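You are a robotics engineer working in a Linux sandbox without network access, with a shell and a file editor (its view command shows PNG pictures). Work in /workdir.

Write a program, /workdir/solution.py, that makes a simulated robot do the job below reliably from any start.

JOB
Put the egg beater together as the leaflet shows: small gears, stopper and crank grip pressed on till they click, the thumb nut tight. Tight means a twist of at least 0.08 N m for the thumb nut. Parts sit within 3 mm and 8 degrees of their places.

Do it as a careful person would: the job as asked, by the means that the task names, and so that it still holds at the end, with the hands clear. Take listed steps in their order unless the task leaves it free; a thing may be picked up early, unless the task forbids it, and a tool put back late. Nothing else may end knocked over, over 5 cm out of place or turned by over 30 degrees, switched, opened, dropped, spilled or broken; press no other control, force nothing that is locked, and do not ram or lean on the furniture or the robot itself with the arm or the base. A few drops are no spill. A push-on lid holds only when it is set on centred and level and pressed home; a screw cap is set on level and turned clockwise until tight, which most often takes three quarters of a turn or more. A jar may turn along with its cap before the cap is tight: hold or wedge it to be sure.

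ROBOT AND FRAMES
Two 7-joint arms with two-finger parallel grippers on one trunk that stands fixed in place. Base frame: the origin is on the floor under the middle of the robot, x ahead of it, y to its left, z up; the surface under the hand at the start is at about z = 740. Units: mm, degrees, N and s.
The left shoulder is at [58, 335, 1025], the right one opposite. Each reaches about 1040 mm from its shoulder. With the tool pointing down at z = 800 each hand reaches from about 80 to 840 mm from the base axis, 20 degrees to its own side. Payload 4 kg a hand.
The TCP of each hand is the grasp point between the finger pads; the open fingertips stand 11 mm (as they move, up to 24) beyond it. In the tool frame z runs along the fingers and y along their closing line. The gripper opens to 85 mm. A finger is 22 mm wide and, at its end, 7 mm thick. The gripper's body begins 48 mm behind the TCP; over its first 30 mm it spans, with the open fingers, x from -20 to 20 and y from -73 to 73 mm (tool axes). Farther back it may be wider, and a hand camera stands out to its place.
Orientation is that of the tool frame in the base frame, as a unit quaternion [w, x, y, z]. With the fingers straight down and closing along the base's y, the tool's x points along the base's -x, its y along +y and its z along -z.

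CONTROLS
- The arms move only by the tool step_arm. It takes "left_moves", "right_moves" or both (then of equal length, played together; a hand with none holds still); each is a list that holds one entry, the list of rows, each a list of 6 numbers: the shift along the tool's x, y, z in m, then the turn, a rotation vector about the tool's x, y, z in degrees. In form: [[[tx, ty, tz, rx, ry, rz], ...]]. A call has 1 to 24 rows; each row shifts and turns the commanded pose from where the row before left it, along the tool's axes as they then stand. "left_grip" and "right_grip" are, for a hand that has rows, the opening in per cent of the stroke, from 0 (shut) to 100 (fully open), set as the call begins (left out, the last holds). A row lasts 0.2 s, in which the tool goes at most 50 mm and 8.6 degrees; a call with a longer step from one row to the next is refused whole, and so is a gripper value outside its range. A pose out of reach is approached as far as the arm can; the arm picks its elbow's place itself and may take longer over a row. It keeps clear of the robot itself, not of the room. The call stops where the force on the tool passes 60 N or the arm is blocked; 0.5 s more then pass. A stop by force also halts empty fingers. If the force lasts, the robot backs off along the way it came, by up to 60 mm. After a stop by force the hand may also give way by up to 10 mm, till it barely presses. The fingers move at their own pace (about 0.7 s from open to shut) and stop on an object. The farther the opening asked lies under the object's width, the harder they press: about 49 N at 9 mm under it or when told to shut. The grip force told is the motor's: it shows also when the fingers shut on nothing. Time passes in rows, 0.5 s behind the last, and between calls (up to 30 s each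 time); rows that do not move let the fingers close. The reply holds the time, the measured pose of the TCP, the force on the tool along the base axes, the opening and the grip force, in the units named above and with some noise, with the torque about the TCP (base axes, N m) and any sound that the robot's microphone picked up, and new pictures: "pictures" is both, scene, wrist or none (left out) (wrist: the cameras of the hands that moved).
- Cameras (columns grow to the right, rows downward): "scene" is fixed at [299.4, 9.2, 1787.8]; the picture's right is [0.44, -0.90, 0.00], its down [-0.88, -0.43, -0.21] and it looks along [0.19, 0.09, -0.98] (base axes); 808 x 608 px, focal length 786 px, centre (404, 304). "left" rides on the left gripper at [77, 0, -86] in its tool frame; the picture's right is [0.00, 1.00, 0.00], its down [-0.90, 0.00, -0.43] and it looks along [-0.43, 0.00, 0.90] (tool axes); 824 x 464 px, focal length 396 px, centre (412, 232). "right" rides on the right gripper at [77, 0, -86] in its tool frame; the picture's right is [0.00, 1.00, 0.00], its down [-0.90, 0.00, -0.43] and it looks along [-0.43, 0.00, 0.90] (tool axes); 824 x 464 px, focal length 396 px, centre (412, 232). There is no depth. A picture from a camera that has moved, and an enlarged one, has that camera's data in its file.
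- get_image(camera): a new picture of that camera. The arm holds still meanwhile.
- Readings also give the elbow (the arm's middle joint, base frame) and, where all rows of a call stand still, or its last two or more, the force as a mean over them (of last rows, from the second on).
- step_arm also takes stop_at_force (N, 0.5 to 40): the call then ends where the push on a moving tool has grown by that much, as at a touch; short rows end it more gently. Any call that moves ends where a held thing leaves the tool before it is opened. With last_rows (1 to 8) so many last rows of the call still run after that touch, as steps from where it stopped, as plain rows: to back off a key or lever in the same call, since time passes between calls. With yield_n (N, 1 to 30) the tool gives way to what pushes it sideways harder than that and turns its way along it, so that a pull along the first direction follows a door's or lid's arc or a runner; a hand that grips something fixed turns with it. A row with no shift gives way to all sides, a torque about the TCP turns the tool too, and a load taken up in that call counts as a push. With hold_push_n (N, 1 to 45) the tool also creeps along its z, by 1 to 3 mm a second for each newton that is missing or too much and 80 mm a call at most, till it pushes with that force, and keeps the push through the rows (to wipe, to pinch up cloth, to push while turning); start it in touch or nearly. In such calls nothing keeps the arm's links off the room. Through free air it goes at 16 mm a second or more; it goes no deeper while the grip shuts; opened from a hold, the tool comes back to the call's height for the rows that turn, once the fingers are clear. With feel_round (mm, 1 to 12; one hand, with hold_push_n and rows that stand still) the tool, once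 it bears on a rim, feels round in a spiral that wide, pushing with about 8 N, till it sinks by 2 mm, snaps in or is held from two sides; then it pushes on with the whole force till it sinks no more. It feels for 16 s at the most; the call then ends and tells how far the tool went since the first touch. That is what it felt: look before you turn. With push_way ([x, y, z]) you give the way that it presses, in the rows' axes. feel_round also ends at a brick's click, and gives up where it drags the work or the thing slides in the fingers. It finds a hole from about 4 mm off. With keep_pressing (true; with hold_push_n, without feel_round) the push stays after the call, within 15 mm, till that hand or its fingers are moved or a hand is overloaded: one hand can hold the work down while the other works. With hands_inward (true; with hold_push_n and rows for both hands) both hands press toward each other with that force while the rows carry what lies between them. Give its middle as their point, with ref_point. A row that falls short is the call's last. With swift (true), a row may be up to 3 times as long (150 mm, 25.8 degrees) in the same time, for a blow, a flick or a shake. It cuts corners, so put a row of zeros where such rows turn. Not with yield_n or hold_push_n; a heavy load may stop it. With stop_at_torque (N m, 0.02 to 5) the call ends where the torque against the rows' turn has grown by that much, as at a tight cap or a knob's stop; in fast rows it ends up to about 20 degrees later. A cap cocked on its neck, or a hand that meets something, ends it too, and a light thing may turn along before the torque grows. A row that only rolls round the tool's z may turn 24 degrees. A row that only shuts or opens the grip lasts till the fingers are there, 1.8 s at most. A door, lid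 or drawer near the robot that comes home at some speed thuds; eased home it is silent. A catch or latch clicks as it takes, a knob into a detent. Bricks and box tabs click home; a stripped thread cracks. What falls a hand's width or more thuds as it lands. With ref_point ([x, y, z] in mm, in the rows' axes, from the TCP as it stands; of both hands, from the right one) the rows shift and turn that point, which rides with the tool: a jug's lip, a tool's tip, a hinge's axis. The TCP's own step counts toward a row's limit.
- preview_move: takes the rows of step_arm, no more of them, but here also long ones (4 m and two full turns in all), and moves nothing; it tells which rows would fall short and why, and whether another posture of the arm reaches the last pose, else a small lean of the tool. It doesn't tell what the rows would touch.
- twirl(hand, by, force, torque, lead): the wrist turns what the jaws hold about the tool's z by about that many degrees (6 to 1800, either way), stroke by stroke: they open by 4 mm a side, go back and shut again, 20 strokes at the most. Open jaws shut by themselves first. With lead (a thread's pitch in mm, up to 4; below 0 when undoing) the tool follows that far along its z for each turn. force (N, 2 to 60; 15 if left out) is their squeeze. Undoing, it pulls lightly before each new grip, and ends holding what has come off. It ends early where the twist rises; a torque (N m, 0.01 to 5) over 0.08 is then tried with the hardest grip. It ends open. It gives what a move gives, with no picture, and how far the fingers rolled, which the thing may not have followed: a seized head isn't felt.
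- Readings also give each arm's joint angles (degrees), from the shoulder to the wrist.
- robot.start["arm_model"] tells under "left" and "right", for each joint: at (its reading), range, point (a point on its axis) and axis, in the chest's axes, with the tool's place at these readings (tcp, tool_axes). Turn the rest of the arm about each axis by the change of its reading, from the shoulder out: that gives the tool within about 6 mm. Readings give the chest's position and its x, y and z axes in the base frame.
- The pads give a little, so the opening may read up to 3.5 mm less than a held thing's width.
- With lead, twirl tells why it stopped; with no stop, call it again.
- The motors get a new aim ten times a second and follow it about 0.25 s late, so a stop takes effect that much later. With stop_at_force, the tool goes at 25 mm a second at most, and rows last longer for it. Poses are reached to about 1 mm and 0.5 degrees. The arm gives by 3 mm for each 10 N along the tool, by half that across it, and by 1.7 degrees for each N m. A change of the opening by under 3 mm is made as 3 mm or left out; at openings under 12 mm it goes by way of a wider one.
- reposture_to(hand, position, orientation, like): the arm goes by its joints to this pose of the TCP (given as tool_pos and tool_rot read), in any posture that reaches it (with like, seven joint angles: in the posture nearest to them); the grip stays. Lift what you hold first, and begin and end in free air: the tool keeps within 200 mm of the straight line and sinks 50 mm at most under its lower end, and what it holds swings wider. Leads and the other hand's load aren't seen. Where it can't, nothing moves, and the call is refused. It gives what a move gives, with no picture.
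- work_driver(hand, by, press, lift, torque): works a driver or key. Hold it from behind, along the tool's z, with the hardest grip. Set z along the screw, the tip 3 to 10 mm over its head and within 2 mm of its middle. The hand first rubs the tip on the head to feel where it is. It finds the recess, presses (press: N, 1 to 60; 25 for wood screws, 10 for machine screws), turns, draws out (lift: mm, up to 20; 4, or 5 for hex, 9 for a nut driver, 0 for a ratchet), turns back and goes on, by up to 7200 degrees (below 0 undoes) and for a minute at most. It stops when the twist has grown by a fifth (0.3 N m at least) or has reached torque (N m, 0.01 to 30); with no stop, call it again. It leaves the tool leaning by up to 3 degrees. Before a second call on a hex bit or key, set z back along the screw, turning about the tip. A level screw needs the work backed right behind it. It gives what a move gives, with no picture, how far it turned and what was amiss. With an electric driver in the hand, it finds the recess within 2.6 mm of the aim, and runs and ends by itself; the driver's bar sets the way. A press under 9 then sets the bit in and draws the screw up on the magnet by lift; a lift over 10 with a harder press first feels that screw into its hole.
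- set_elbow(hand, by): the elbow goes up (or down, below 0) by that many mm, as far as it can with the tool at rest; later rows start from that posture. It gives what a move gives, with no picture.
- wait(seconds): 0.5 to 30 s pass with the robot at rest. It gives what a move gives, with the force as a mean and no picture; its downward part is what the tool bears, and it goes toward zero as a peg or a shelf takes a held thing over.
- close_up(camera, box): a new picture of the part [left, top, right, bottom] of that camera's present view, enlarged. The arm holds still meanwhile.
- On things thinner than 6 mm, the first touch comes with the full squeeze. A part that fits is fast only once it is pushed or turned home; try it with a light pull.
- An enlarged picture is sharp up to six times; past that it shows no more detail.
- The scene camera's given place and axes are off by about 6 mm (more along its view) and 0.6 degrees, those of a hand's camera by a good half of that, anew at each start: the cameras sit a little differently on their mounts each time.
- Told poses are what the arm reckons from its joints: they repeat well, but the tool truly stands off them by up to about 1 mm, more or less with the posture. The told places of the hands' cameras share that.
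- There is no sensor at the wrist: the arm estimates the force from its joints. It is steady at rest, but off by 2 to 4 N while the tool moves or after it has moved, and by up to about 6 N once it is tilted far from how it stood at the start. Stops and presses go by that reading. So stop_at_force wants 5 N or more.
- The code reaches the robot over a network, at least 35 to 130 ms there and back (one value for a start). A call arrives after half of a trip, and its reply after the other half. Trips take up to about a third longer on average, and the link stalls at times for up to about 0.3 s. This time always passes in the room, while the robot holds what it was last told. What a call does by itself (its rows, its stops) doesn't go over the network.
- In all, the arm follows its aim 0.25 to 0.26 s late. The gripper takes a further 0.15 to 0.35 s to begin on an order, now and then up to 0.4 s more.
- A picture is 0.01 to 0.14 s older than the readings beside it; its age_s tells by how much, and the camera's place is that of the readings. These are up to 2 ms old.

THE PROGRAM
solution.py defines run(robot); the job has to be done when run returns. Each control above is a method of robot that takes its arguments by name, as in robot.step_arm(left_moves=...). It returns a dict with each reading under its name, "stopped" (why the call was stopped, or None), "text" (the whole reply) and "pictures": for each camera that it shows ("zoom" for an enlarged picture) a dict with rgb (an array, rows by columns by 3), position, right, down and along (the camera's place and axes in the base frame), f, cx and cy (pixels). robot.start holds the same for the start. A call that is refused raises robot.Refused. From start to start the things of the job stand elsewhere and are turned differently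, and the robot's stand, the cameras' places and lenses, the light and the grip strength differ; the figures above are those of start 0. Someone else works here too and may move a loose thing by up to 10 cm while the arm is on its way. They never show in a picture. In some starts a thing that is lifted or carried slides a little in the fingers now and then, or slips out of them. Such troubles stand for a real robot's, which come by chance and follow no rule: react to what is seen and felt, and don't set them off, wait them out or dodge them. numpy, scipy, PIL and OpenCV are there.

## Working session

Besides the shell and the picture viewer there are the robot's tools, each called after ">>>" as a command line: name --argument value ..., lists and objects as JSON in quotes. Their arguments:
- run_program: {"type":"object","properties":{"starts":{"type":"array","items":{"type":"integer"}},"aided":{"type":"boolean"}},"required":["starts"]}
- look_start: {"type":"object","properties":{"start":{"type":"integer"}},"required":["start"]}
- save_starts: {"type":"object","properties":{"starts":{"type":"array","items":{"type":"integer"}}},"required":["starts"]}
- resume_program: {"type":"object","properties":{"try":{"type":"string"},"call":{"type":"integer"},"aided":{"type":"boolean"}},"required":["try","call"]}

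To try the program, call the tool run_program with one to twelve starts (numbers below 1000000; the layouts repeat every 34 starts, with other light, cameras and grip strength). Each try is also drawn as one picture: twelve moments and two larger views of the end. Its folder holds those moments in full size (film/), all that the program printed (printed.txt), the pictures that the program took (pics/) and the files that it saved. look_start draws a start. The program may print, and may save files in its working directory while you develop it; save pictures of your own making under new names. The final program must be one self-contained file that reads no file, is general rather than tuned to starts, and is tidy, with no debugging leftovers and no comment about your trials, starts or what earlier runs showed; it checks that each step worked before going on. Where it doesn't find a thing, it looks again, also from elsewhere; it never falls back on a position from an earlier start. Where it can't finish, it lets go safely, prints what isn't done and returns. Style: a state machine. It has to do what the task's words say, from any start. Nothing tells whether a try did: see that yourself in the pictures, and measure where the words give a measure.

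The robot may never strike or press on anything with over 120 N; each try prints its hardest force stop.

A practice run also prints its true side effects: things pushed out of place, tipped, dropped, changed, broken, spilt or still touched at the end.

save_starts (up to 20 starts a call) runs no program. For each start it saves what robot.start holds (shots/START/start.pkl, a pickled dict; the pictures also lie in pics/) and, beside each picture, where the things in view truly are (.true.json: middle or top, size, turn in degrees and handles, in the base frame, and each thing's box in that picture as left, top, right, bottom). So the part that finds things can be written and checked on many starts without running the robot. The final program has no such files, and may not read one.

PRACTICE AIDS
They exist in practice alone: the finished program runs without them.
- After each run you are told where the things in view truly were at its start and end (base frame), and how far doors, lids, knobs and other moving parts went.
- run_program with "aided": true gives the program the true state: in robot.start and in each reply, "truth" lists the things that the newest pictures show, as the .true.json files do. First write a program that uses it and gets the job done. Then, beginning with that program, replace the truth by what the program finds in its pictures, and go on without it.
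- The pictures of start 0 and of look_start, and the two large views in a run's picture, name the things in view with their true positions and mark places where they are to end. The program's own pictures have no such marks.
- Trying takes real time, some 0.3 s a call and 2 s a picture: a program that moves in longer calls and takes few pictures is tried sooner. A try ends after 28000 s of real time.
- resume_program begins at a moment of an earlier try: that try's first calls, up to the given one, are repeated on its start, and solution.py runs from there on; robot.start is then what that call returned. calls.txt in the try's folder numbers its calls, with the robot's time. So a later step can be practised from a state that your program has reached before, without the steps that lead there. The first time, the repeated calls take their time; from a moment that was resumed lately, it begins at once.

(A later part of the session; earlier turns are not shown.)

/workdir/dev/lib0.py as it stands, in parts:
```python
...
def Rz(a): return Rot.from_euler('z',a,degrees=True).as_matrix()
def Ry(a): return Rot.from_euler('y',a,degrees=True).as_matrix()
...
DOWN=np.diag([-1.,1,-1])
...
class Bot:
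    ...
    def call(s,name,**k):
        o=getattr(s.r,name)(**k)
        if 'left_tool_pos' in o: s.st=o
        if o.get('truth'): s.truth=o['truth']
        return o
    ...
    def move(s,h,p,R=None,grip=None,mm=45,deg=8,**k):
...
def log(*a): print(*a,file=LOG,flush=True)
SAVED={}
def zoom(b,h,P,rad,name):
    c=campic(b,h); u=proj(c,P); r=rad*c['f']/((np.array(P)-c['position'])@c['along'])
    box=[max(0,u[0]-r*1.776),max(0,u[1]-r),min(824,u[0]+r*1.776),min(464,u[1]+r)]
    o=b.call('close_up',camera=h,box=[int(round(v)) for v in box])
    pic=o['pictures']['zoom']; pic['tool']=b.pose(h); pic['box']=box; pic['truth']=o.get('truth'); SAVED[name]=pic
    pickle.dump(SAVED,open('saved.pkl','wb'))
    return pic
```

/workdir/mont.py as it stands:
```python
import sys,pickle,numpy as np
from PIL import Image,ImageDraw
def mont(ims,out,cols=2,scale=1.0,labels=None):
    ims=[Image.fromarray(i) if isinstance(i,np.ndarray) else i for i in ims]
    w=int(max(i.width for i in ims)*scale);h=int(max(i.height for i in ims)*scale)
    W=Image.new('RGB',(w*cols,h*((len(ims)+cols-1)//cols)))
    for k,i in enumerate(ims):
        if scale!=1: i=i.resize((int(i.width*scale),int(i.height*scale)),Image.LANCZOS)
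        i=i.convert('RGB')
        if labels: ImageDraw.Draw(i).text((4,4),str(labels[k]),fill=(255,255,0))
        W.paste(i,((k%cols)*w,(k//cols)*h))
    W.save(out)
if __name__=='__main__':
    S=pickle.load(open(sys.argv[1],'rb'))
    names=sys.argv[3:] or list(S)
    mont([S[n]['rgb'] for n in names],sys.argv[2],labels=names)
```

```bash
cd /workdir; mkdir -p src; cat > src/10_geometry.py <<'E'
import math

import cv2
import numpy as np
from scipy.spatial.transform import Rotation

# ---------------------------------------------------------------------------
# Geometry (mm and degrees)
# ---------------------------------------------------------------------------

UP = np.array([0.0, 0.0, 1.0])


def unit(v):
    v = np.asarray(v, float)
    return v / np.maximum(np.linalg.norm(v, axis=-1, keepdims=True), 1e-12)


def turn(axis, degrees):
    """Rotation matrix about an axis."""
    return Rotation.from_rotvec(unit(axis) * math.radians(degrees)).as_matrix()


def heading(degrees):
    return np.array([math.cos(math.radians(degrees)), math.sin(math.radians(degrees)), 0.0])


def bearing(v):
    return math.degrees(math.atan2(v[1], v[0]))


def angle_between(a, b):
    return math.degrees(math.acos(np.clip(unit(a) @ unit(b), -1.0, 1.0)))


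def wrap(degrees, period=360.0):
    return (degrees + period / 2) % period - period / 2


def frame(z, x_hint=(1.0, 0.0, 0.0)):
    """Rotation matrix with this z axis and its x axis as near to the hint as can be."""
    z = unit(z)
    y = np.cross(z, x_hint)
    if np.linalg.norm(y) < 1e-6:
        y = np.cross(z, (0.3, 1.0, 0.2))
    y = unit(y)
    return np.column_stack([np.cross(y, z), y, z])


class Pose:
    """A rigid placement: position p and rotation R."""

    def __init__(self, p=(0.0, 0.0, 0.0), R=None):
        self.p = np.array(p, float)
        self.R = np.eye(3) if R is None else np.array(R, float)

    def __matmul__(self, other):
        return Pose(self.p + self.R @ other.p, self.R @ other.R)

    def inverse(self):
        return Pose(-self.R.T @ self.p, self.R.T)

    def apply(self, points):
        return np.asarray(points, float) @ self.R.T + self.p

    def local(self, points):
        return (np.asarray(points, float) - self.p) @ self.R

    def shifted(self, offset):
        return Pose(self.p + offset, self.R)

    def raised(self, mm):
        return self.shifted(UP * mm)

    def nudged(self, step):
        """Shifted by step[:3] and turned about its own origin by the rotation vector step[3:]."""
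        return Pose(self.p + step[:3], Rotation.from_rotvec(step[3:]).as_matrix() @ self.R)

    def spun(self, degrees):
        return Pose(self.p, self.R @ turn(UP, degrees))

    def towards(self, other, share):
        vector = Rotation.from_matrix(other.R @ self.R.T).as_rotvec()
        return self.nudged(share * np.concatenate([other.p - self.p, vector]))

    def distance(self, other):
        return float(np.linalg.norm(other.p - self.p))

    def angle(self, other):
        return math.degrees(Rotation.from_matrix(other.R @ self.R.T).magnitude())

    @property
    def axis(self):
        return self.R[:, 2]

    @property
    def tilt(self):
        return angle_between(self.axis, UP)

    @property
    def yaw(self):
        return bearing(self.R[:, 0])
E
cat > src/20_shapes.py <<'E'


# ---------------------------------------------------------------------------
# Shapes: the edges that a camera sees of a thing, and the solid that hides them
# ---------------------------------------------------------------------------

class Shape:
    """A thing's model in its own frame, z along its axis."""

    SIGHT_STEPS = np.concatenate([[0.8, 1.5], np.arange(2.5, 30, 1.5), np.arange(30, 90, 3.0)])

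    def __init__(self, spin_period=0.0):
        self.spin_period = spin_period
        self.points = np.zeros((0, 3))
        self.tangents = np.zeros((0, 3))
        self.cones = []
        self.solids = []
        self.hollows = []

    def add_edges(self, points, tangents):
        self.points = np.vstack([self.points, points])
        self.tangents = np.vstack([self.tangents, unit(tangents)])

    def circle(self, radius, z, at=(0.0, 0.0), count=40):
        a = (np.arange(count) + 0.5) * 2 * np.pi / count
        c, s, one = np.cos(a), np.sin(a), np.ones(count)
        self.add_edges(np.column_stack([at[0] + radius * c, at[1] + radius * s, z * one]),
                       np.column_stack([-s, c, 0 * one]))

    def line(self, a, b, count):
        a, b = np.array(a, float), np.array(b, float)
        share = (np.arange(count)[:, None] + 0.5) / count
        self.add_edges(a + share * (b - a), np.tile(b - a, (count, 1)))

    def outline(self, corners, z, count):
        for a, b in zip(corners, np.roll(corners, -1, axis=0)):
            self.line((*a, z), (*b, z), count)

    def lathe(self, profile, at=(0.0, 0.0), count=40, rims=None, flank=5):
        """A turned solid from (radius, z) pairs in rising z; rims picks the pairs that show as edges."""
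        profile = np.array(profile, float)
        for radius, z in profile if rims is None else profile[list(rims)]:
            self.circle(radius, z, at, count)
        for (r0, z0), (r1, z1) in zip(profile, profile[1:]):
            if z1 - z0 > 2.6:
                self.cones += [(*at, r0 + s * (r1 - r0), z0 + s * (z1 - z0), (r1 - r0) / (z1 - z0))
                               for s in (np.arange(flank) + 0.5) / flank]
        heights = profile[:, 1] + 1e-6 * np.arange(len(profile))
        self.solids.append(lambda q: np.hypot(q[..., 0] - at[0], q[..., 1] - at[1])
                           < np.interp(q[..., 2], heights, profile[:, 0], 0.0, 0.0) - 0.1)

    def block(self, low, high):
        low, high = np.array(low) + 0.1, np.array(high) - 0.1
        self.solids.append(lambda q: np.all((q > low) & (q < high), axis=-1))

    def bore(self, radius, z0, z1, at=(0.0, 0.0), count=24, mouths=(0, 1)):
        for mouth in mouths:
            self.circle(radius, (z0, z1)[mouth], at, count)
        self.hollows.append(lambda q: (np.hypot(q[..., 0] - at[0], q[..., 1] - at[1]) < radius + 0.1)
                            & (q[..., 2] > z0 - 0.2) & (q[..., 2] < z1 + 0.2))

    def cog(self, teeth, root, tip, root_width, tip_width, height):
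        """A spur gear with a tooth along x."""
        half = np.array([math.asin(root_width / 2 / root), math.asin(tip_width / 2 / tip)])
        angles = np.array([-half[0], -half[1], half[1], half[0]])
        radii = np.array([root, tip, tip, root])
        pitch = 2 * np.pi / teeth
        corners = np.array([(r * math.cos(a + k * pitch), r * math.sin(a + k * pitch))
                            for k in range(teeth) for a, r in zip(angles, radii)])
        self.outline(corners, height, 1)
        self.outline(corners, 0.0, 1)
        for corner in np.vstack([corners[1::4], corners[2::4]]):
            self.line((*corner, 0.0), (*corner, height), 1)

        def solid(q):
            a = (np.arctan2(q[..., 1], q[..., 0]) + pitch / 2) % pitch - pitch / 2
            return ((np.hypot(q[..., 0], q[..., 1]) < np.interp(a, angles, radii) - 0.2)
                    & (q[..., 2] > 0.1) & (q[..., 2] < height - 0.1))
        self.solids.append(solid)

    def contains(self, q):
        inside = np.zeros(q.shape[:-1], bool)
        for solid in self.solids:
            inside |= solid(q)
        for hollow in self.hollows:
            inside &= ~hollow(q)
        return inside

    def hides(self, points, eye):
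        rays = unit(eye - points)
        return self.contains(points[:, None] + self.SIGHT_STEPS[:, None] * rays[:, None]).any(axis=1)

    def edges(self, eye):
        """Creases and the limbs of round flanks for an eye there, and which of them exist."""
        if not self.cones:
            return self.points, self.tangents, np.ones(len(self.points), bool)
        x, y, radius, z, slope = np.tile(np.array(self.cones), (2, 1)).T
        side = np.repeat([1.0, -1.0], len(self.cones))
        cosine = (radius + slope * (eye[2] - z)) / np.maximum(np.hypot(eye[0] - x, eye[1] - y), 1e-6)
        a = np.arctan2(eye[1] - y, eye[0] - x) + side * np.arccos(np.clip(cosine, -1, 1))
        limbs = np.column_stack([x + radius * np.cos(a), y + radius * np.sin(a), z])
        along = unit(np.column_stack([slope * np.cos(a), slope * np.sin(a), np.ones(len(a))]))
        return (np.vstack([self.points, limbs]), np.vstack([self.tangents, along]),
                np.concatenate([np.ones(len(self.points), bool), np.abs(cosine) < 0.9]))

    def contour(self, eye):
        points, tangents, exist = self.edges(eye)
        seen = exist & ~self.hides(points, eye)
        return points[seen], tangents[seen]


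def rectangle(half_x, half_y):
    return np.array([(half_x, half_y), (-half_x, half_y), (-half_x, -half_y), (half_x, -half_y)])
E
cat > dev/shapes0.py <<'E'
# parametric shapes for measuring
def deck_shape(hx=87,hy=60,th=4,hole=20.3,d=43,fx=66,fy=-40,fr=8,boss=11,bz=4,post=7,pz=32,ch=1,tr=4,tz=44):
    s=Shape(360)
    s.outline(rectangle(hx,hy),0,24); s.outline(rectangle(hx,hy),-th,12); s.block((-hx,-hy,-th),(hx,hy,0))
    for x in (-d,d): s.bore(hole,-th,0,(x,0),40)
    s.bore(fr,-th,0,(fx,fy),20)
    s.lathe([(boss,0),(boss,bz)],count=24,flank=2)
    s.lathe([(post,bz),(post,pz-ch),(post-ch,pz)],count=20,rims=(1,2),flank=8)
    s.lathe([(tr,pz),(tr,tz-1),(tr-1,tz)],count=12,rims=(2,),flank=3)
    return s
def gear_shape(root=11.85,tip=15.5,rw=3.7,tw=2.3,h=12,bore=4.35):
    s=Shape(30); s.cog(12,root,tip,rw,tw,h); s.bore(bore,0,h,count=32); return s
def wheel_shape(root=27.5,tip=30.8,rw=4,tw=2.4,h=12,bore=7.3,hub=14.5,hz=21,aw=6.5,al=65,az=20,a0=14,px=58,pz=33,pr=4,n=28):
    s=Shape(360); s.cog(int(n),root,tip,rw,tw,h); s.bore(bore,0,hz,count=32,mouths=(1,))
    s.lathe([(hub,h),(hub,hz)],flank=2)
    s.block((10,-aw,a0),(al,aw,az))
    for z in (a0,az):
        for y in (-aw,aw): s.line((15,y,z),(al,y,z),12)
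        s.line((al,-aw,z),(al,aw,z),4)
    s.lathe([(pr,az),(pr,pz-1),(pr-1,pz)],at=(px,0),count=16,rims=(1,2),flank=4)
    return s
def collar_shape(r=13,h=7,ch=0.6,bore=7.5):
    s=Shape(); s.lathe([(r-ch,0),(r,ch),(r,h-ch),(r-ch,h)],rims=(1,2,3),flank=3); s.bore(bore,0,h,count=40); return s
def nut_shape(r=15,h=16,ch=2,cr=2):
    s=Shape(); s.lathe([(r,0),(r,h-ch),(r-cr,h)],flank=3); return s
def grip_shape(r0=8.7,z0=0.8,r1=9.5,r2=9.5,z2=15,r3=11.5,z3=32,r4=10,h=34,bore=4.3):
    s=Shape(); s.lathe([(r0,0),(r1,z0),(r2,z2),(r3,z3),(r4,h)],rims=(0,1,3,4),count=32,flank=8); s.bore(bore,0,14,mouths=(0,)); return s
def stopper_shape(r0=6.5,z0=1.5,r1=7.7,zh=6,r=12,z3=17,r4=11,h=18):
    s=Shape(); s.lathe([(r0,0),(r1,z0),(r1,zh),(r,zh),(r,z3),(r4,h)],rims=(0,1,3,4,5),flank=5); return s
def whisk_shape(r=24,th=4,pr=20,pz=-3.5,cr=18.5,cz=-5,sr=4,sz=16,shaft=2,low=-60):
    s=Shape()
    s.lathe([(cr,cz),(pr,pz),(pr,0),(r,0),(r,th)],rims=(0,1,3,4),count=56,flank=2)
    s.lathe([(sr,th),(sr,sz-1),(sr-1,sz)],count=16,rims=(1,2),flank=5)
    s.lathe([(shaft,low),(shaft,cz)],rims=(),flank=20)
    return s
def stand_shape(hx=80,hy=30,th=6,hole=21,d=40):
    s=Shape(180); s.outline(rectangle(hx,hy),0,24); s.outline(rectangle(hx,hy),-th,8); s.block((-hx,-hy,-th),(hx,hy,0))
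    for x in (-d,d): s.bore(hole,-th,0,(x,0),40)
    return s
def rounded(s,hx,hy,c,z):
    for sg in (1,-1):
        s.line((-hx+c,sg*hy,z),(hx-c,sg*hy,z),30); s.line((sg*hx,-hy+c,z),(sg*hx,hy-c,z),20)
def tub_shape(hx=85,hy=55,h=80,c=12,w=2.5,bx=85,by=55,bz=3):
    s=Shape(180); rounded(s,hx,hy,c,h); rounded(s,hx-w,hy-w,c,h); rounded(s,bx,by,c,bz); return s
E
cat > src/30_vision.py <<'E'


# ---------------------------------------------------------------------------
# Pictures, and fitting shapes to the edges in them
# ---------------------------------------------------------------------------

class View:
    """A picture with its camera. The mount is the camera's correction, shared by one hand's views."""

    def __init__(self, picture, mount=None, tool=None, gap=85.0):
        self.rgb = np.ascontiguousarray(picture["rgb"])
        axes = np.column_stack([picture["right"], picture["down"], picture["along"]])
        self.told = Pose(picture["position"], Rotation.from_matrix(axes).as_matrix())
        self.f = float(picture["f"])
        self.centre = np.array([picture["cx"], picture["cy"]], float) - 0.5
        self.size = np.array(self.rgb.shape[1::-1])
        self.mount = mount or Pose()
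        self.tool, self.gap = tool, gap
        self.levels = []

    @property
    def camera(self):
        return self.told @ self.mount

    def project(self, points):
        q = self.camera.local(points)
        return self.centre + self.f * q[..., :2] / np.maximum(q[..., 2:], 1.0)

    def rays(self, pixels):
        flat = (np.asarray(pixels, float) - self.centre) / self.f
        return unit(np.concatenate([flat, np.ones_like(flat[..., :1])], axis=-1) @ self.camera.R.T)

    def on_level(self, pixels, z):
        """Where the pixels' rays meet the level plane at height z."""
        rays, eye = self.rays(pixels), self.camera.p
        return eye + rays * (z - eye[2]) / np.minimum(rays[..., 2:], -1e-3)

    def scale(self, point):
        """Pixels per mm at a point."""
        return self.f / np.maximum(self.camera.local(point)[..., 2], 1.0)

    def frames(self, points, border=3.0):
        pixels = self.project(points)
        return np.all((pixels > border) & (pixels < self.size - 1 - border), axis=-1)

    def fingers_hide(self, points):
        """Whether the camera's own fingers are in the way of each point."""
        hidden = np.zeros(len(points), bool)
        if self.tool is None:
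            return hidden
        eye, q = self.tool.local(self.camera.p), self.tool.local(points)
        ray = q - eye
        ray[np.abs(ray) < 1e-9] = 1e-9
        for low, high in finger_blocks(self.gap):
            a, b = (low - eye) / ray, (high - eye) / ray
            enter, leave = np.minimum(a, b).max(axis=1), np.maximum(a, b).min(axis=1)
            hidden |= (enter < leave) & (enter < 1.0) & (leave > 0.0)
        return hidden

    def level(self, n):
        """The picture at 1 / 2**n of its size, on a scale that evens out light and shade."""
        if not self.levels:
            self.levels.append(cv2.GaussianBlur(np.log(self.rgb.astype(np.float32) + 30.0), (0, 0), 0.8))
        while len(self.levels) <= n:
            self.levels.append(cv2.pyrDown(self.levels[-1]))
        return self.levels[n]

    def search(self, pixels, normals, reach):
        """Offset (px) and strength of the most fitting edge along each normal, within reach (px)."""
        n = int(np.clip(math.ceil(math.log2(max(reach, 1.0) / 9.0)), 0, 4))
        span = int(max(3, math.ceil(reach / 2 ** n)))
        steps = np.arange(-span - 2, span + 3, dtype=np.float32)
        across = np.array([-2.0, -1.0, 0.0, 1.0, 2.0])
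        tangents = normals[:, ::-1] * [1, -1]
        grid = (pixels[:, None, None] / 2 ** n + steps[:, None, None] * normals[:, None, None]
                + across[:, None] * tangents[:, None, None]).astype(np.float32)
        strips = cv2.remap(self.level(n), grid.reshape(len(pixels), -1, 2), None, cv2.INTER_LINEAR,
                           borderMode=cv2.BORDER_REPLICATE)
        profile = strips.reshape(len(pixels), len(steps), len(across), 3).mean(axis=2)
        change = profile[:, 2:] - profile[:, :-2]
        grey = change.mean(axis=2, keepdims=True)
        slope = np.sqrt(grey[..., 0] ** 2 + 2.0 * ((change - grey) ** 2).sum(axis=2))
        before, here, after = slope[:, :-2], slope[:, 1:-1], slope[:, 2:]
        merit = np.where((here >= before) & (here > after), here / (here + 0.15), 0.0)
        merit *= np.exp(-0.5 * (steps[2:-2] / (0.7 * span)) ** 2)
        rows, best = np.arange(len(pixels)), merit.argmax(axis=1)
        a, b, c = before[rows, best], here[rows, best], after[rows, best]
        fine = np.clip(0.5 * (a - c) / np.minimum(a - 2 * b + c, -1e-6), -0.5, 0.5)
        return (steps[2:-2][best] + fine) * 2 ** n, np.where(merit[rows, best] > 0, b, 0.0)


class Matches:
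    """A shape's visible edge points in one view, with how far off (mm) the picture's edges lie."""

    FAINT = 0.03

    def __init__(self, view, shape, pose, reach, screens=()):
        camera = view.camera
        points, tangents = shape.contour(pose.local(camera.p))
        points, tangents = pose.apply(points), tangents @ pose.R.T
        planes = np.cross(unit(points - camera.p), tangents)
        keep = view.frames(points) & ~view.fingers_hide(points) & (np.linalg.norm(planes, axis=1) > 0.2)
        for other, place in screens:
            keep &= ~other.hides(place.local(points), place.local(camera.p))
        self.points, self.normals = points[keep], unit(planes[keep])
        self.offsets = self.strengths = np.zeros(0)
        self.pixel = 1.0
        if keep.any():
            flat = (self.normals @ camera.R)[:, :2]
            stretch = view.scale(self.points) / np.linalg.norm(flat, axis=1)
            self.pixel = 1.0 / float(np.median(stretch))
            found, self.strengths = view.search(view.project(self.points), unit(flat), reach / self.pixel)
            self.offsets = found / stretch
        self.reach = max(reach, 3.0 * self.pixel)

    def weights(self, left=None):
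        left = self.offsets if left is None else left
        return (self.strengths / (self.strengths + 3 * self.FAINT) * (self.strengths > self.FAINT / 2)
                / (1.0 + (left / (0.3 * self.reach)) ** 2) ** 2)

    def hits(self, tolerance):
        return (np.abs(self.offsets) < max(tolerance, 1.2 * self.pixel)) & (self.strengths > self.FAINT)


def motion_rows(points, normals, origin):
    """How the edge offsets answer a shift, and a turn about origin."""
    return np.hstack([normals, np.cross(points - origin, normals)])


def fit(shape, pose, views, reaches=(3.0, 2.0, 1.2, 0.7, 0.4, 0.4), level=False, screens=()):
    """Move a shape onto the pictures' edges. With level it keeps its height and its tilt."""
    damping = np.array([0.05, 0.05, 0.02, 5.0, 5.0, 5.0])
    if level:
        damping[2:5] = 1e9
    for reach in reaches:
        found = [Matches(view, shape, pose, reach, screens) for view in views]
        if sum(len(m.points) for m in found) < 12:
            break
        rows = [motion_rows(m.points, m.normals, pose.p) for m in found]
        stacked, offsets = np.vstack(rows), np.concatenate([m.offsets for m in found])
        step = np.zeros(6)
        for _ in range(3):
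            w = np.concatenate([m.weights(m.offsets - r @ step) for m, r in zip(found, rows)])
            step = np.linalg.solve((stacked.T * w) @ stacked + np.diag(damping), (stacked.T * w) @ offsets)
        pose = pose.nudged(step)
    return pose


def agreement(shape, pose, views, tolerance=0.2, screens=()):
    """The share of the shape's visible edges that the pictures bear out."""
    hits = np.concatenate([Matches(view, shape, pose, 3 * tolerance, screens).hits(tolerance)
                           for view in views])
    return float(hits.sum()) / max(len(hits), 30)


def calibrate(shape, pose, views, reaches=(4.0, 3.0, 2.0, 1.5, 1.0, 1.0, 0.7, 0.7, 0.7)):
    """Correct the mount that these views share, from one thing seen from several sides."""
    mount = views[0].mount
    damping = np.array([0.01, 0.01, 0.01, 1.0, 1.0, 1.0, 0.05, 0.05, 0.05, 2e3, 2e3, 2e3])
    for reach in reaches:
        found = [Matches(view, shape, pose, reach) for view in views]
        rows = []
        for view, m in zip(views, found):
            camera = view.camera
            own = motion_rows(view.told.local(m.points), m.normals @ view.told.R, view.told.local(camera.p))
            rows.append(np.hstack([motion_rows(m.points, m.normals, pose.p), -own]))
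        stacked, offsets = np.vstack(rows), np.concatenate([m.offsets for m in found])
        step = np.zeros(12)
        for _ in range(3):
            w = np.concatenate([m.weights(m.offsets - r @ step) for m, r in zip(found, rows)])
            step = np.linalg.solve((stacked.T * w) @ stacked + np.diag(damping), (stacked.T * w) @ offsets)
        pose, better = pose.nudged(step[:6]), mount.nudged(step[6:])
        mount.p, mount.R = better.p, better.R
    return pose
E
cat > dev/fb0.py <<'E'
def finger_blocks(gap):
    h=gap/2
    out=[]
    for lo,hi in (((-12,h-0.5,-28),(12,h+9,24)),((-20,h+2,-60),(20,h+32,-15))):
        lo,hi=np.array(lo,float),np.array(hi,float)
        out.append((lo,hi)); out.append((np.array([lo[0],-hi[1],lo[2]]),np.array([hi[0],-lo[1],hi[2]])))
    return out
E
cat > dev/e3.py <<'E'
def run(robot):
    b=Bot(robot)
    # start 3
    P=dict(deck=([615,192,765],75),wheel=([469,234,764],55),grip=([508,36,758],28),col=([372,82,751],24),
           nut=([351,-145,756],26),wh=([475,-259,767],52),gear=([494,-387,754],24),stand=([608,-328,817],70),tub=([540,-92,800],110))
    b.move('right',[400,-450,1050],DOWN)
    for h,names in (('left',['deck','wheel','grip','col']),('right',['stand','gear','wh','nut','tub'])):
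        sg=1 if h=='left' else -1
        for n in names:
            p,r=P[n]
            views=[(0,0,230),(70,0,230),(140,0,230),(70,25,230),(0,30,230)]
            if n in('deck','stand'): views=[(0,0,260),(0,0,200),(50,0,260),(100,0,260),(160,0,260),(100,25,260),(50,25,260),(0,30,260),(-40,30,260),(0,-10,300)]
            if n=='tub': views=[(0,0,330),(70,0,330),(140,0,330),(70,20,330),(0,20,330)]
            for k,(yaw,tilt,d) in enumerate(views):
                R=Rz(sg*yaw)@Ry(-tilt)@DOWN
                o=b.view(h,p,R,d); b.call('wait',seconds=0.5); log(n,k,o['text'])
                pic=zoom(b,h,p,r,f'{n}{k}'); pic['hand']=h; pic['joints']=b.st[h+'_joint angles']
            p0,_=b.pose(h); b.move(h,[p0[0],p0[1],950],DOWN)
        b.move(h,[400,450*sg,1050],DOWN)
    # the right gripper as the left camera sees it
    b.move('right',[450,-100,950],DOWN)
    b.view('left',[450,-100,1020],Rz(-90)@Ry(-60)@DOWN,400)
    for g,yaw in ((100,0),(100,-90),(40,-90),(0,-90),(0,0)):
        b.move('right',[450,-100,950],Rz(yaw)@DOWN,grip=g); b.call('wait',seconds=1)
        pic=zoom(b,'left',[450,-100,1040],140,f'hand{g}_{yaw}'); pic['other']=b.pose('right'); pic['gap']=b.st['right_finger_gap']
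    pickle.dump(SAVED,open('saved.pkl','wb'))
E
cat dev/lib0.py dev/e3.py > solution.py
```

```text
(no output)
```

>>> run_program --starts '[3]' --aided true

```text
start 3: the program ran to its end; ended at 237 s after 194 calls; force stops 0; side effects: none; picture: runs/007_start3/film.png
truly, at the start (base frame, mm): beater tub middle [540.0, -92.0, 788.0], turned -90.0 degrees; gear deck middle [615.0, 192.0, 774.0], turned -81.0 degrees; whisk head middle [475.0, -259.0, 767.0], turned 80.0 degrees; whisk head middle [354.0, -224.0, 767.0], turned -174.0 degrees; crank wheel middle [469.0, 234.0, 764.0], turned 16.0 degrees; steel collar middle [372.0, 82.0, 751.0], turned 147.0 degrees; small gear middle [636.0, -53.0, 754.0], turned -49.0 degrees; small gear middle [494.0, -387.0, 754.0], turned 97.0 degrees; thumb nut middle [351.0, -145.0, 756.0], turned 98.0 degrees; crank grip middle [508.0, 36.0, 758.0], turned 74.0 degrees; filler stopper middle [636.0, -118.0, 757.0], turned -156.0 degrees; whisk stand middle [608.0, -328.0, 782.0], turned -90.0 degrees; egg beater board middle [510.0, -92.0, 744.0], turned -90.0 degrees; red napkin middle [556.0, -572.0, 756.0], its own corners [[517.0, -600.0, 741.0], [461.0, -535.0, 741.0], [537.0, -476.0, 750.0], [666.0, -662.0, 741.0]], 27% lying open; egg beater leaflet middle [811.0, -31.0, 873.0], turned -90.0 degrees
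truly, at the end (base frame, mm): beater tub middle [540.0, -92.0, 788.0], turned -90.0 degrees; gear deck middle [615.0, 192.0, 774.0], turned -81.0 degrees; whisk head middle [475.0, -259.0, 767.0], turned 80.0 degrees; whisk head middle [354.0, -224.0, 767.0], turned -174.0 degrees; crank wheel middle [469.0, 234.0, 764.0], turned 16.0 degrees; steel collar middle [372.0, 82.0, 751.0], turned 147.0 degrees; small gear middle [636.0, -53.0, 754.0], turned -49.0 degrees; small gear middle [494.0, -387.0, 754.0], turned 97.0 degrees; thumb nut middle [351.0, -145.0, 756.0], turned 98.0 degrees; crank grip middle [508.0, 36.0, 758.0], turned 74.0 degrees; filler stopper middle [636.0, -118.0, 757.0], turned -156.0 degrees; egg beater board middle [510.0, -92.0, 744.0], turned -90.0 degrees; whisk stand middle [608.0, -328.0, 782.0], turned -90.0 degrees; egg beater leaflet middle [811.0, -31.0, 873.0], turned -90.0 degrees
```

```bash
cd /workdir; python3 mont.py runs/007_start3/saved.pkl v/m0.png hand100_0 hand100_-90 hand40_-90 hand0_-90; grep -c "out of reach" runs/007_start3/log.txt
```

```text
4
```

View /workdir/v/m0.png

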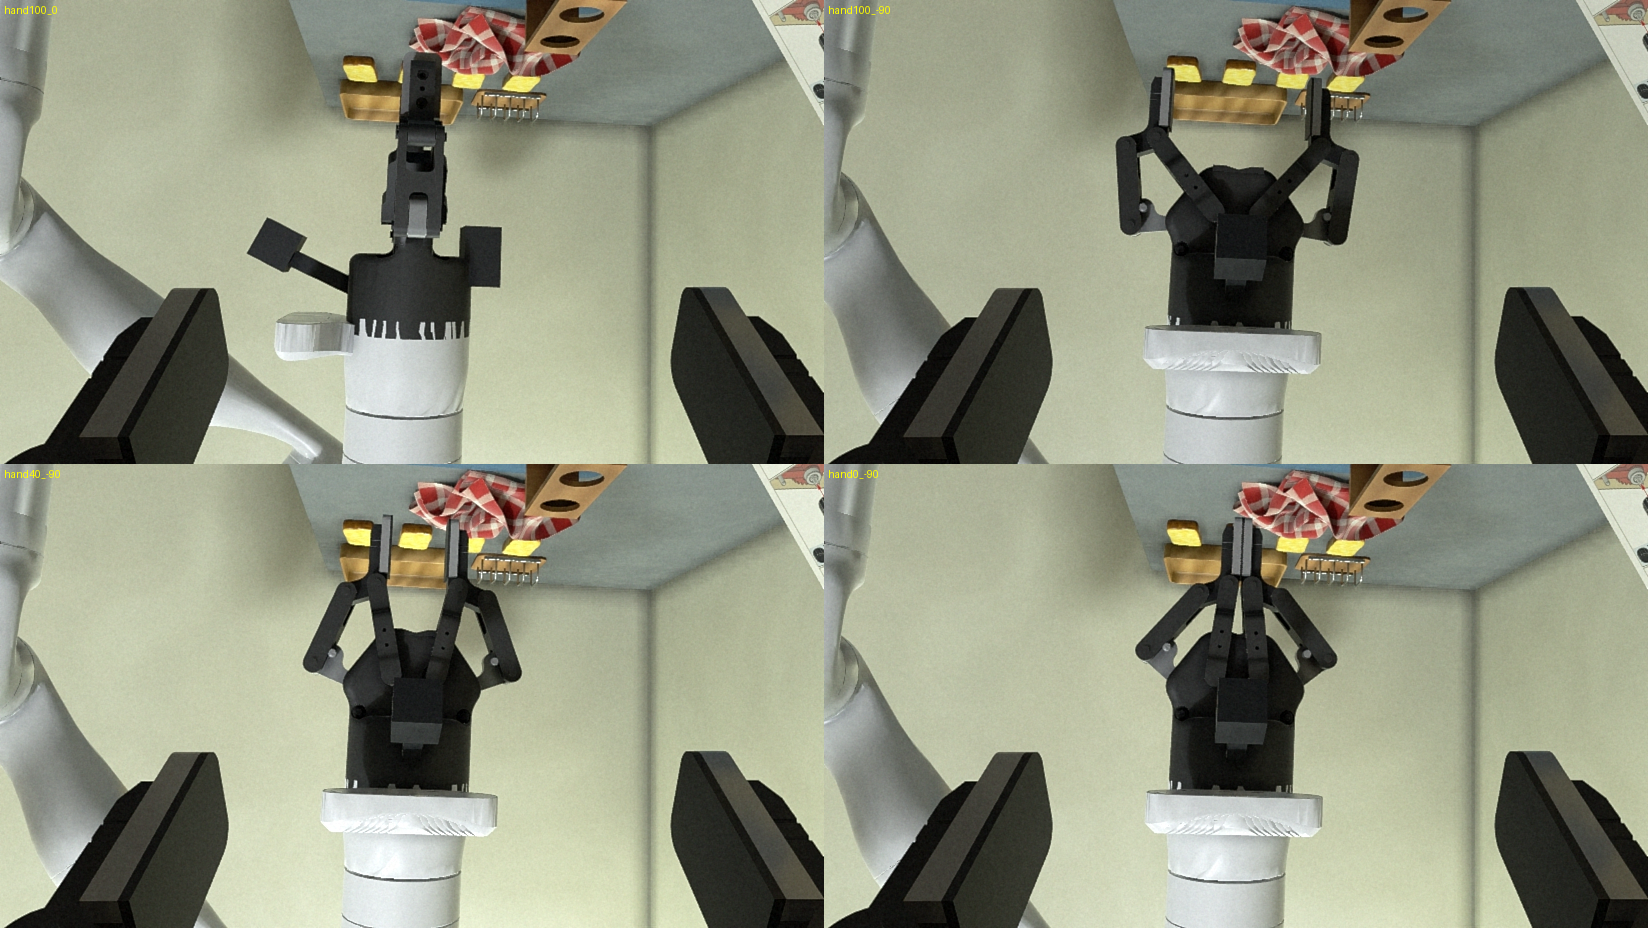

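```bash
cd /workdir; cat > dev/vt.py <<'E'
# offline helpers
import pickle,sys,inspect,numpy as np
from scipy.optimize import least_squares
np.set_printoptions(precision=2,suppress=True,linewidth=160)
sys.path.insert(0,'/workdir')
from mont import mont
def load(*files):
    for f in files: exec(compile(open('/workdir/'+f).read(),f,'exec'),globals())
def draw(view,items,tol=0.2):
    im=view.rgb.copy()
    for shape,pose in items:
        m=Matches(view,shape,pose,3*tol); h=m.hits(tol)
        for u,ok in zip(view.project(m.points),h): cv2.circle(im,(int(round(u[0]*8)),int(round(u[1]*8))),12,(0,255,0) if ok else (255,0,255),-1,cv2.LINE_AA,3)
    return im
def fitdims(builder,free,poses,views,fixed={},reaches=(1.5,1.,.7,.5,.4,.3,.3),mount=None,verbose=True,prior=0.3):
    """poses: one per view (free) or a single shared pose"""
    par={k:v.default for k,v in inspect.signature(builder).parameters.items()}; par.update(fixed)
    single=not isinstance(poses,list); poses=[poses] if single else list(poses)
    for reach in reaches:
        sh=builder(**par); data=[]
        for i,v in enumerate(views):
            pose=poses[0 if single else i]; eye=pose.local(v.camera.p)
            P,T,ex=sh.edges(eye); m=Matches(v,sh,pose,reach)
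            W=pose.apply(P); idx=np.array([np.argmin(((W-q)**2).sum(1)) for q in m.points],int)
            J=[]
            for k in free:
                p2=dict(par); p2[k]+=0.01; P2=builder(**p2).edges(eye)[0]
                J.append((((P2-P)[idx]@pose.R.T)*m.normals).sum(1)/0.01 if len(P2)==len(P) else np.zeros(len(idx)))
            A=np.zeros((len(idx),6*len(poses))); j=0 if single else i
            A[:,6*j:6*j+6]=motion_rows(m.points,m.normals,pose.p)
            own=-motion_rows(v.told.local(m.points),m.normals@v.told.R,v.told.local(v.camera.p))*(mount is not None)
            data.append((m,np.hstack([np.array(J).T.reshape(len(idx),-1),own,A])))
        A=np.vstack([d[1] for d in data]); off=np.concatenate([d[0].offsets for d in data])
        damp=np.array([prior]*len(free)+[.05]*3+[2e3]*3+[.01,.01,.01,1,1,1]*len(poses)); st=np.zeros(A.shape[1])
        for _ in range(4):
            w=np.concatenate([m.weights(m.offsets-a@st) for m,a in data]); st=np.linalg.solve((A.T*w)@A+np.diag(damp),(A.T*w)@off)
        for k,s in zip(free,st): par[k]+=s
        n=len(free)
        if mount is not None:
            b=mount.nudged(st[n:n+6]); mount.p,mount.R=b.p,b.R
        poses=[p.nudged(st[n+6+6*i:n+12+6*i]) for i,p in enumerate(poses)]
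    if verbose: print(builder.__name__,{k:round(float(par[k]),2) for k in free},'agree',[round(agreement(builder(**par),poses[0 if single else i],[v]),2) for i,v in enumerate(views)])
    return par,(poses[0] if single else poses)
def rv(R): return np.degrees(Rotation.from_matrix(R).as_rotvec())
E
cat > /tmp/a.py <<'E'
exec(open('/workdir/dev/vt.py').read())
load('src/10_geometry.py','src/20_shapes.py','src/30_vision.py','dev/fb0.py','dev/shapes0.py')
S=pickle.load(open('runs/007_start3/saved.pkl','rb'))
def onplane(name,px,ax,off=0):
    v=View(S[name]); T=Pose(*S[name]['other']); e=T.local(v.camera.p); r=v.rays(np.array(px,float))@T.R
    return e+r*((off-e[ax])/r[:,ax])[:,None]
print('side',onplane('hand100_0',[(247,253),(268,218),(306,237),(285,271),(275,318),(275,358),(349,258),(470,260),(501,228),(501,287),(345,400),(465,400),(382,220),(447,220)],1)[:,[0,2]].round().tolist())
f=lambda n,p,o=(0,0):print(n,onplane(n,np.array(p)-o,0)[:,1:].round().tolist())
f('hand100_-90',[(1172,70),(1160,70),(1150,80),(1150,125),(1117,140),(1120,232),(1358,152),(1348,244),(1215,168),(1170,260),(1292,260)],(824,0))
print('head',onplane('hand100_-90',np.array([(1143,335),(1322,340)])-(824,0),0,55)[:,1:].round().tolist(),'cam',onplane('hand100_-90',np.array([(1215,215),(1266,215)])-(824,0),0,90)[:,1:].round().tolist())
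f('hand40_-90',[(390,516),(381,516),(372,527),(371,575),(340,587),(303,660),(521,672),(480,590)],(0,464))
f('hand0_-90',[(1243,518),(1233,518),(1224,528),(1222,575),(1195,585),(1136,655),(1337,660)],(824,464))
print([ (n,S[n]['gap']) for n in S if n.startswith('hand')])
mt=Pose()
V=[View(S[f'deck{k}'],mt,Pose(*S[f'deck{k}']['tool'])) for k in range(10)]
p0=Pose((615,192,757),turn(UP,-81))
ps=[fit(deck_shape(),p0,[v],(6,5,4,3,2,1,1,.5)) for v in V]
for p in ps: print(p.p,p.tilt,p.yaw)
par,ps=fitdims(deck_shape,'th hole d fx fy fr boss bz post pz ch tr tz'.split(),ps,V,reaches=(3,3,2,2,1.5,1,.7,.5,.4,.3,.3))
mont([draw(V[k],[(deck_shape(**par),ps[k])]) for k in (0,5)],'v/m0.png')
E
python3 /tmp/a.py
```

```text
side [[97.0, -108.0], [86.0, -87.0], [63.0, -97.0], [74.0, -118.0], [78.0, -145.0], [76.0, -168.0], [37.0, -109.0], [-36.0, -107.0], [-54.0, -87.0], [-55.0, -123.0], [35.0, -191.0], [-36.0, -189.0], [18.0, -85.0], [-21.0, -84.0]]
hand100_-90 [[-44.0, 5.0], [-51.0, 5.0], [-57.0, -2.0], [-55.0, -30.0], [-74.0, -40.0], [-68.0, -96.0], [74.0, -39.0], [70.0, -96.0], [-14.0, -54.0], [-37.0, -111.0], [36.0, -107.0]]
head [[-45.0, -149.0], [47.0, -148.0]] cam [[-12.0, -88.0], [12.0, -87.0]]
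hand40_-90 [[-19.0, 18.0], [-25.0, 18.0], [-30.0, 11.0], [-29.0, -20.0], [-47.0, -28.0], [-66.0, -74.0], [67.0, -75.0], [39.0, -25.0]]
hand0_-90 [[0.0, 19.0], [-6.0, 19.0], [-11.0, 12.0], [-11.0, -18.0], [-27.0, -25.0], [-60.0, -70.0], [62.0, -67.0]]
[('hand100_0', 85.2), ('hand100_-90', 85.2), ('hand40_-90', 34.3), ('hand0_-90', 0.0), ('hand0_0', 0.0)]
[620.26 192.14 753.2 ] 0.45506636802957195 -81.15299292424749
[619.79 192.54 753.06] 0.5508828585576624 -81.13751810308169
[618.57 196.56 753.21] 0.4285891576988108 -81.13018802032956
[614.33 196.45 753.84] 0.9256907928397459 -80.96052609618438
[611.19 194.26 754.4 ] 0.20392349112760672 -81.05420953109459
[614.05 199.9  755.92] 0.5258475084784812 -81.28482450075182
[619.05 197.51 756.86] 0.8231876984174097 -80.4206218944397
[617.68 191.74 756.54] 0.8289898156743181 -81.69738166716223
[616.26 190.46 760.62] 0.07621731413931898 -81.3343927587096
[619.29 191.91 752.43] 0.45919899389398217 -81.11847411485289
deck_shape {'th': 4.68, 'hole': 21.0, 'd': 44.01, 'fx': 69.01, 'fy': -40.01, 'fr': 7.89, 'boss': 11.95, 'bz': 4.03, 'post': 6.98, 'pz': 31.69, 'ch': 1.03, 'tr': 3.97, 'tz': 41.65} agree [0.93, 0.88, 0.92, 0.96, 0.98, 0.96, 0.96, 0.4, 0.97, 0.91]
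```

View /workdir/v/m0.png

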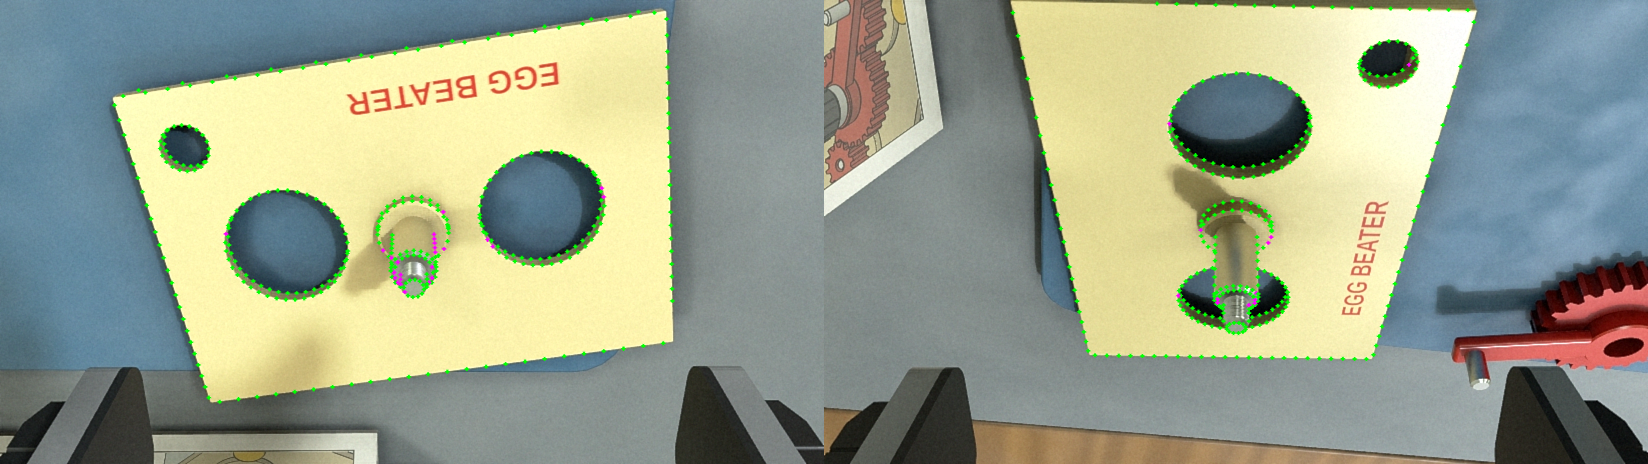

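```bash
cd /workdir; sed -i 's/def deck_shape(.*/def deck_shape(hx=87,hy=60,th=5,hole=21,d=44,fx=69,fy=-40,fr=7.9,boss=12,bz=4,post=7,pz=31.7,ch=1,tr=4,tz=41.7):/' dev/shapes0.py; cat > /tmp/a.py <<'E'
exec(open('/workdir/dev/vt.py').read())
load('src/10_geometry.py','src/20_shapes.py','src/30_vision.py','dev/fb0.py','dev/shapes0.py')
S=pickle.load(open('runs/007_start3/saved.pkl','rb'))
M={}
for name,b,p0,h in (('deck',deck_shape,Pose((615,192,759),turn(UP,-81)),'left'),('stand',stand_shape,Pose((608,-328,817),turn(UP,-90)),'right')):
    mt=M[h]=Pose()
    V=[View(S[f'{name}{k}'],mt,Pose(*S[f'{name}{k}']['tool'])) for k in range(10)]
    sh=b()
    p=calibrate(sh,p0,V,(8,8,6,6,4,3,2,1.5,1,1,.7,.7))
    print('mount',mt.p,rv(mt.R),'pose',p.p,p.tilt,p.yaw)
    ps=[fit(sh,p,[v],(2,2,1,1,.5,.3,.3)) for v in V]
    par,ps=fitdims(b,'th hole d fx fy fr boss bz post pz ch tr tz'.split() if name=='deck' else 'hy th hole d'.split(),ps,V,reaches=(2,1,.5,.3,.3))
    for k,q in enumerate(ps): print(q.p-p.p,rv(q.R@p.R.T),S[f'{name}{k}']['joints'])
pickle.dump({h:(m.p,m.R) for h,m in M.items()},open('/tmp/m3.pkl','wb'))
E
python3 /tmp/a.py
```

```text
mount [-1.28 -0.35 -8.51] [ 0.35  0.33 -0.04] pose [614.95 192.55 759.92] 0.08993511113926946 -80.97803338265724
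deck_shape {'th': 4.68, 'hole': 21.0, 'd': 44.01, 'fx': 69.01, 'fy': -40.01, 'fr': 7.89, 'boss': 11.94, 'bz': 4.02, 'post': 6.97, 'pz': 31.69, 'ch': 1.03, 'tr': 3.97, 'tz': 41.66} agree [0.93, 0.88, 0.92, 0.96, 0.98, 0.96, 0.96, 0.95, 0.97, 0.91]
[-0.11 -0.08  0.11] [0.05 0.05 0.01] [4.8, 38.7, -17.8, 78.0, 12.1, 65.2, 156.0]
[ 0.02 -0.01 -0.06] [0.06 0.07 0.03] [4.9, 45.4, -17.0, 76.0, 13.8, 60.6, 156.0]
[-0.03  0.13  0.05] [0.02 0.08 0.02] [14.7, 39.9, -4.5, 73.7, 3.1, 66.4, 110.9]
[-0.15  0.05 -0.14] [-0.02  0.02  0.01] [21.0, 43.8, 8.5, 65.9, -6.3, 70.9, 67.3]
[ 0.25  0.04 -0.14] [-0.02 -0.02  0.02] [23.7, 47.4, 21.2, 60.7, -16.1, 74.6, 15.4]
[ 0.04  0.1  -0.22] [ 0.02 -0.05 -0.01] [35.6, 65.3, 18.4, 32.0, 3.8, 98.7, 54.4]
[-0.1   0.21 -0.07] [0.01 0.02 0.01] [44.4, 38.8, 12.5, 88.2, 21.4, 53.3, 82.4]
[-0.33 -0.08  0.03] [0.   0.03 0.01] [36.9, 23.0, 15.7, 126.2, 54.0, 6.8, 103.9]
[-0.12 -0.41  0.28] [-0.02  0.08 -0.04] [-46.5, 42.6, -62.6, 119.2, 59.5, 21.2, 166.5]
[-0.02 -0.04  0.08] [ 0.06  0.07 -0.01] [-5.7, 53.0, -50.2, 55.5, 32.4, 93.5, 146.6]
mount [-0.19 -0.11  3.62] [-0.22 -0.06  0.21] pose [ 609.22 -328.45  816.15] 0.03351759827723772 -90.4558125347147
stand_shape {'hy': 29.92, 'th': 5.49, 'hole': 21.13, 'd': 40.02} agree [0.98, 0.98, 0.97, 0.97, 0.97, 0.99, 0.99, 1.0, 0.97, 0.95]
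[ 0.06 -0.11 -0.13] [-0.03 -0.08 -0.03] [-34.5, 52.0, -76.1, 77.9, 50.1, 86.7, 142.6]
[-0.07  0.22 -0.03] [-0.   -0.09  0.01] [-31.5, 57.3, -71.9, 76.9, 53.8, 82.4, 142.5]
[-0.18  0.32  0.34] [ 0.29 -0.1   0.1 ] [-27.3, 47.7, -64.3, 74.8, 42.4, 82.2, 95.9]
[0.04 0.26 0.17] [ 0.12 -0.22  0.02] [-20.0, 46.4, -51.7, 67.4, 34.9, 81.6, 53.0]
[-0.01  0.07 -0.01] [-0.11 -0.04  0.02] [-15.4, 45.5, -37.5, 61.3, 25.9, 80.6, 2.8]
[-0.11  0.18  0.1 ] [-0.02 -0.14  0.11] [7.4, 55.5, -36.7, 51.9, 47.2, 98.9, 43.5]
[-0.03 -0.02  0.11] [ 0.15 -0.04  0.13] [-10.4, 36.8, -52.9, 98.8, 58.9, 69.6, 65.7]
[ 0.33 -0.34 -0.23] [ 0.04 -0.08  0.  ] [-52.6, 28.2, -70.7, 126.7, 75.3, 31.8, 108.2]
[ 0.26  0.13 -0.37] [-0.01  0.05 -0.01] [-69.4, 74.5, -105.3, 110.1, 72.2, 68.6, 175.3]
[-0.    0.16 -0.24] [-0.13 -0.27 -0.05] [-24.8, 58.1, -79.7, 55.4, 52.8, 108.5, 148.2]
```

```bash
cd /workdir; cat > /tmp/a.py <<'E'
exec(open('/workdir/dev/vt.py').read())
load('src/10_geometry.py','src/20_shapes.py','src/30_vision.py','dev/fb0.py','dev/shapes0.py')
S=pickle.load(open('runs/007_start3/saved.pkl','rb'))
M={h:Pose(*m) for h,m in pickle.load(open('/tmp/m3.pkl','rb')).items()}
ims=[]
def go(name,b,p0s,free,scale,R=(4,3,2,1.5,1,1)):
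    V=[View(S[f'{name}{k}'],M[S[f'{name}{k}']['hand']],Pose(*S[f'{name}{k}']['tool'])) for k in range(5)]
    sh=b()
    ps=[fit(sh,p,V,R) for p in p0s]; p=max(ps,key=lambda p:agreement(sh,p,V,.5))
    par,p=fitdims(b,free.split(),p,V,reaches=(2,2,1.5,1.5,1,1,.7,.7,.5),prior=1)
    print('   pose',p.p,p.tilt,p.yaw,p.axis)
    ps=[fit(b(**par),p,[v],(1,.7,.5,.4)) for v in V]
    par,ps=fitdims(b,[f for f in free.split() if f not in scale.split()],ps,V,fixed=par,reaches=(.7,.5,.4,.3,.3),prior=1)
    ims.extend(draw(V[k],[(b(**par),ps[k])])[:,112:712] for k in (1,3,4))
go('wheel',wheel_shape,[Pose((469,234,748),turn(UP,16+d)).shifted(-heading(16)*17) for d in (-3,0,3)],'root tip rw tw h bore hub hz aw al az a0 px pz pr','tip')
go('gear',gear_shape,[Pose((495,-387,747),turn(UP,d)) for d in range(0,30,5)],'root tip rw tw h bore','tip')
go('col',collar_shape,[Pose((372,82,748))],'r h ch bore','r')
go('nut',nut_shape,[Pose((351,-145,747))],'r h ch cr','r')
go('grip',grip_shape,[Pose(np.array((508,36,758))-17*heading(d),frame(heading(d))) for d in range(0,360,20)],'r0 z0 r1 r2 z2 r3 z3 r4 h bore','h',R=(8,6,4,3,2,1.5,1,1))
go('wh',whisk_shape,[Pose(np.array((475,-259,767))+23*unit(heading(d)+.19*UP),frame(heading(d)+.19*UP)) for d in range(0,360,15)],'r th pr pz cr cz sr sz shaft','r',R=(8,6,4,3,2,1.5,1,1))
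mont(ims,'v/m0.png',3,0.8)
E
python3 /tmp/a.py
```

```text
wheel_shape {'root': 28.24, 'tip': 31.58, 'rw': 3.42, 'tw': 3.06, 'h': 11.23, 'bore': 7.42, 'hub': 14.92, 'hz': 19.04, 'aw': 6.61, 'al': 65.85, 'az': 18.19, 'a0': 14.46, 'px': 58.13, 'pz': 32.84, 'pr': 4.01} agree [0.42, 0.59, 0.63, 0.61, 0.59]
   pose [452.19 229.47 748.87] 0.3321943590237101 16.237473351172355 [-0.    0.01  1.  ]
wheel_shape {'root': 28.21, 'rw': 3.41, 'tw': 3.27, 'h': 11.1, 'bore': 7.41, 'hub': 14.92, 'hz': 18.96, 'aw': 6.77, 'al': 65.73, 'az': 17.82, 'a0': 14.65, 'px': 58.06, 'pz': 32.8, 'pr': 4.03} agree [0.6, 0.57, 0.61, 0.59, 0.59]
gear_shape {'root': 12.05, 'tip': 15.64, 'rw': 3.91, 'tw': 2.34, 'h': 12.47, 'bore': 4.4} agree [0.99, 0.98, 0.94, 0.98, 0.43]
   pose [ 494.83 -387.54  747.69] 0.18937287999359276 7.330605371684288 [-0. -0.  1.]
gear_shape {'root': 12.05, 'rw': 3.88, 'tw': 2.35, 'h': 12.47, 'bore': 4.41} agree [0.99, 0.98, 0.98, 0.98, 0.99]
collar_shape {'r': 12.74, 'h': 6.24, 'ch': 0.07, 'bore': 7.76} agree [0.6, 0.67, 0.67, 0.64, 0.64]
   pose [372.36  82.02 749.24] 2.0674886894397444 -0.02630086672589415 [-0.03 -0.02  1.  ]
collar_shape {'h': 6.15, 'ch': 0.01, 'bore': 7.87} agree [0.68, 0.72, 0.69, 0.69, 0.79]
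nut_shape {'r': 15.07, 'h': 15.41, 'ch': 2.3, 'cr': 2.04} agree [0.8, 0.93, 0.85, 0.53, 0.61]
   pose [ 352.48 -145.9   747.98] 0.41074070521439326 -0.011233951249557316 [ 0.   -0.01  1.  ]
nut_shape {'h': 15.51, 'ch': 2.05, 'cr': 2.01} agree [0.91, 0.89, 0.91, 0.87, 0.85]
grip_shape {'r0': 8.37, 'z0': 0.59, 'r1': 9.01, 'r2': 9.09, 'z2': 14.82, 'r3': 11.52, 'z3': 32.14, 'r4': 9.47, 'h': 34.17, 'bore': 4.36} agree [0.96, 0.89, 0.97, 0.36, 0.97]
   pose [492.49  42.41 758.05] 86.06538497024154 68.13980161179404 [ 0.93 -0.37  0.07]
grip_shape {'r0': 8.41, 'z0': 0.64, 'r1': 9.03, 'r2': 9.08, 'z2': 14.71, 'r3': 11.52, 'z3': 32.1, 'r4': 9.52, 'bore': 4.36} agree [0.96, 0.92, 0.96, 0.79, 0.96]
whisk_shape {'r': 23.94, 'th': 3.69, 'pr': 20.37, 'pz': -3.0, 'cr': 18.54, 'cz': -5.06, 'sr': 3.71, 'sz': 15.96, 'shaft': 1.93} agree [0.87, 0.88, 0.76, 0.77, 0.76]
   pose [ 497.68 -267.76  771.06] 79.40970163845674 62.784144067470024 [ 0.92 -0.34  0.18]
whisk_shape {'th': 3.7, 'pr': 20.35, 'pz': -2.97, 'cr': 18.49, 'cz': -5.03, 'sr': 3.98, 'sz': 16.04, 'shaft': 1.88} agree [0.91, 0.9, 0.79, 0.8, 0.87]
```

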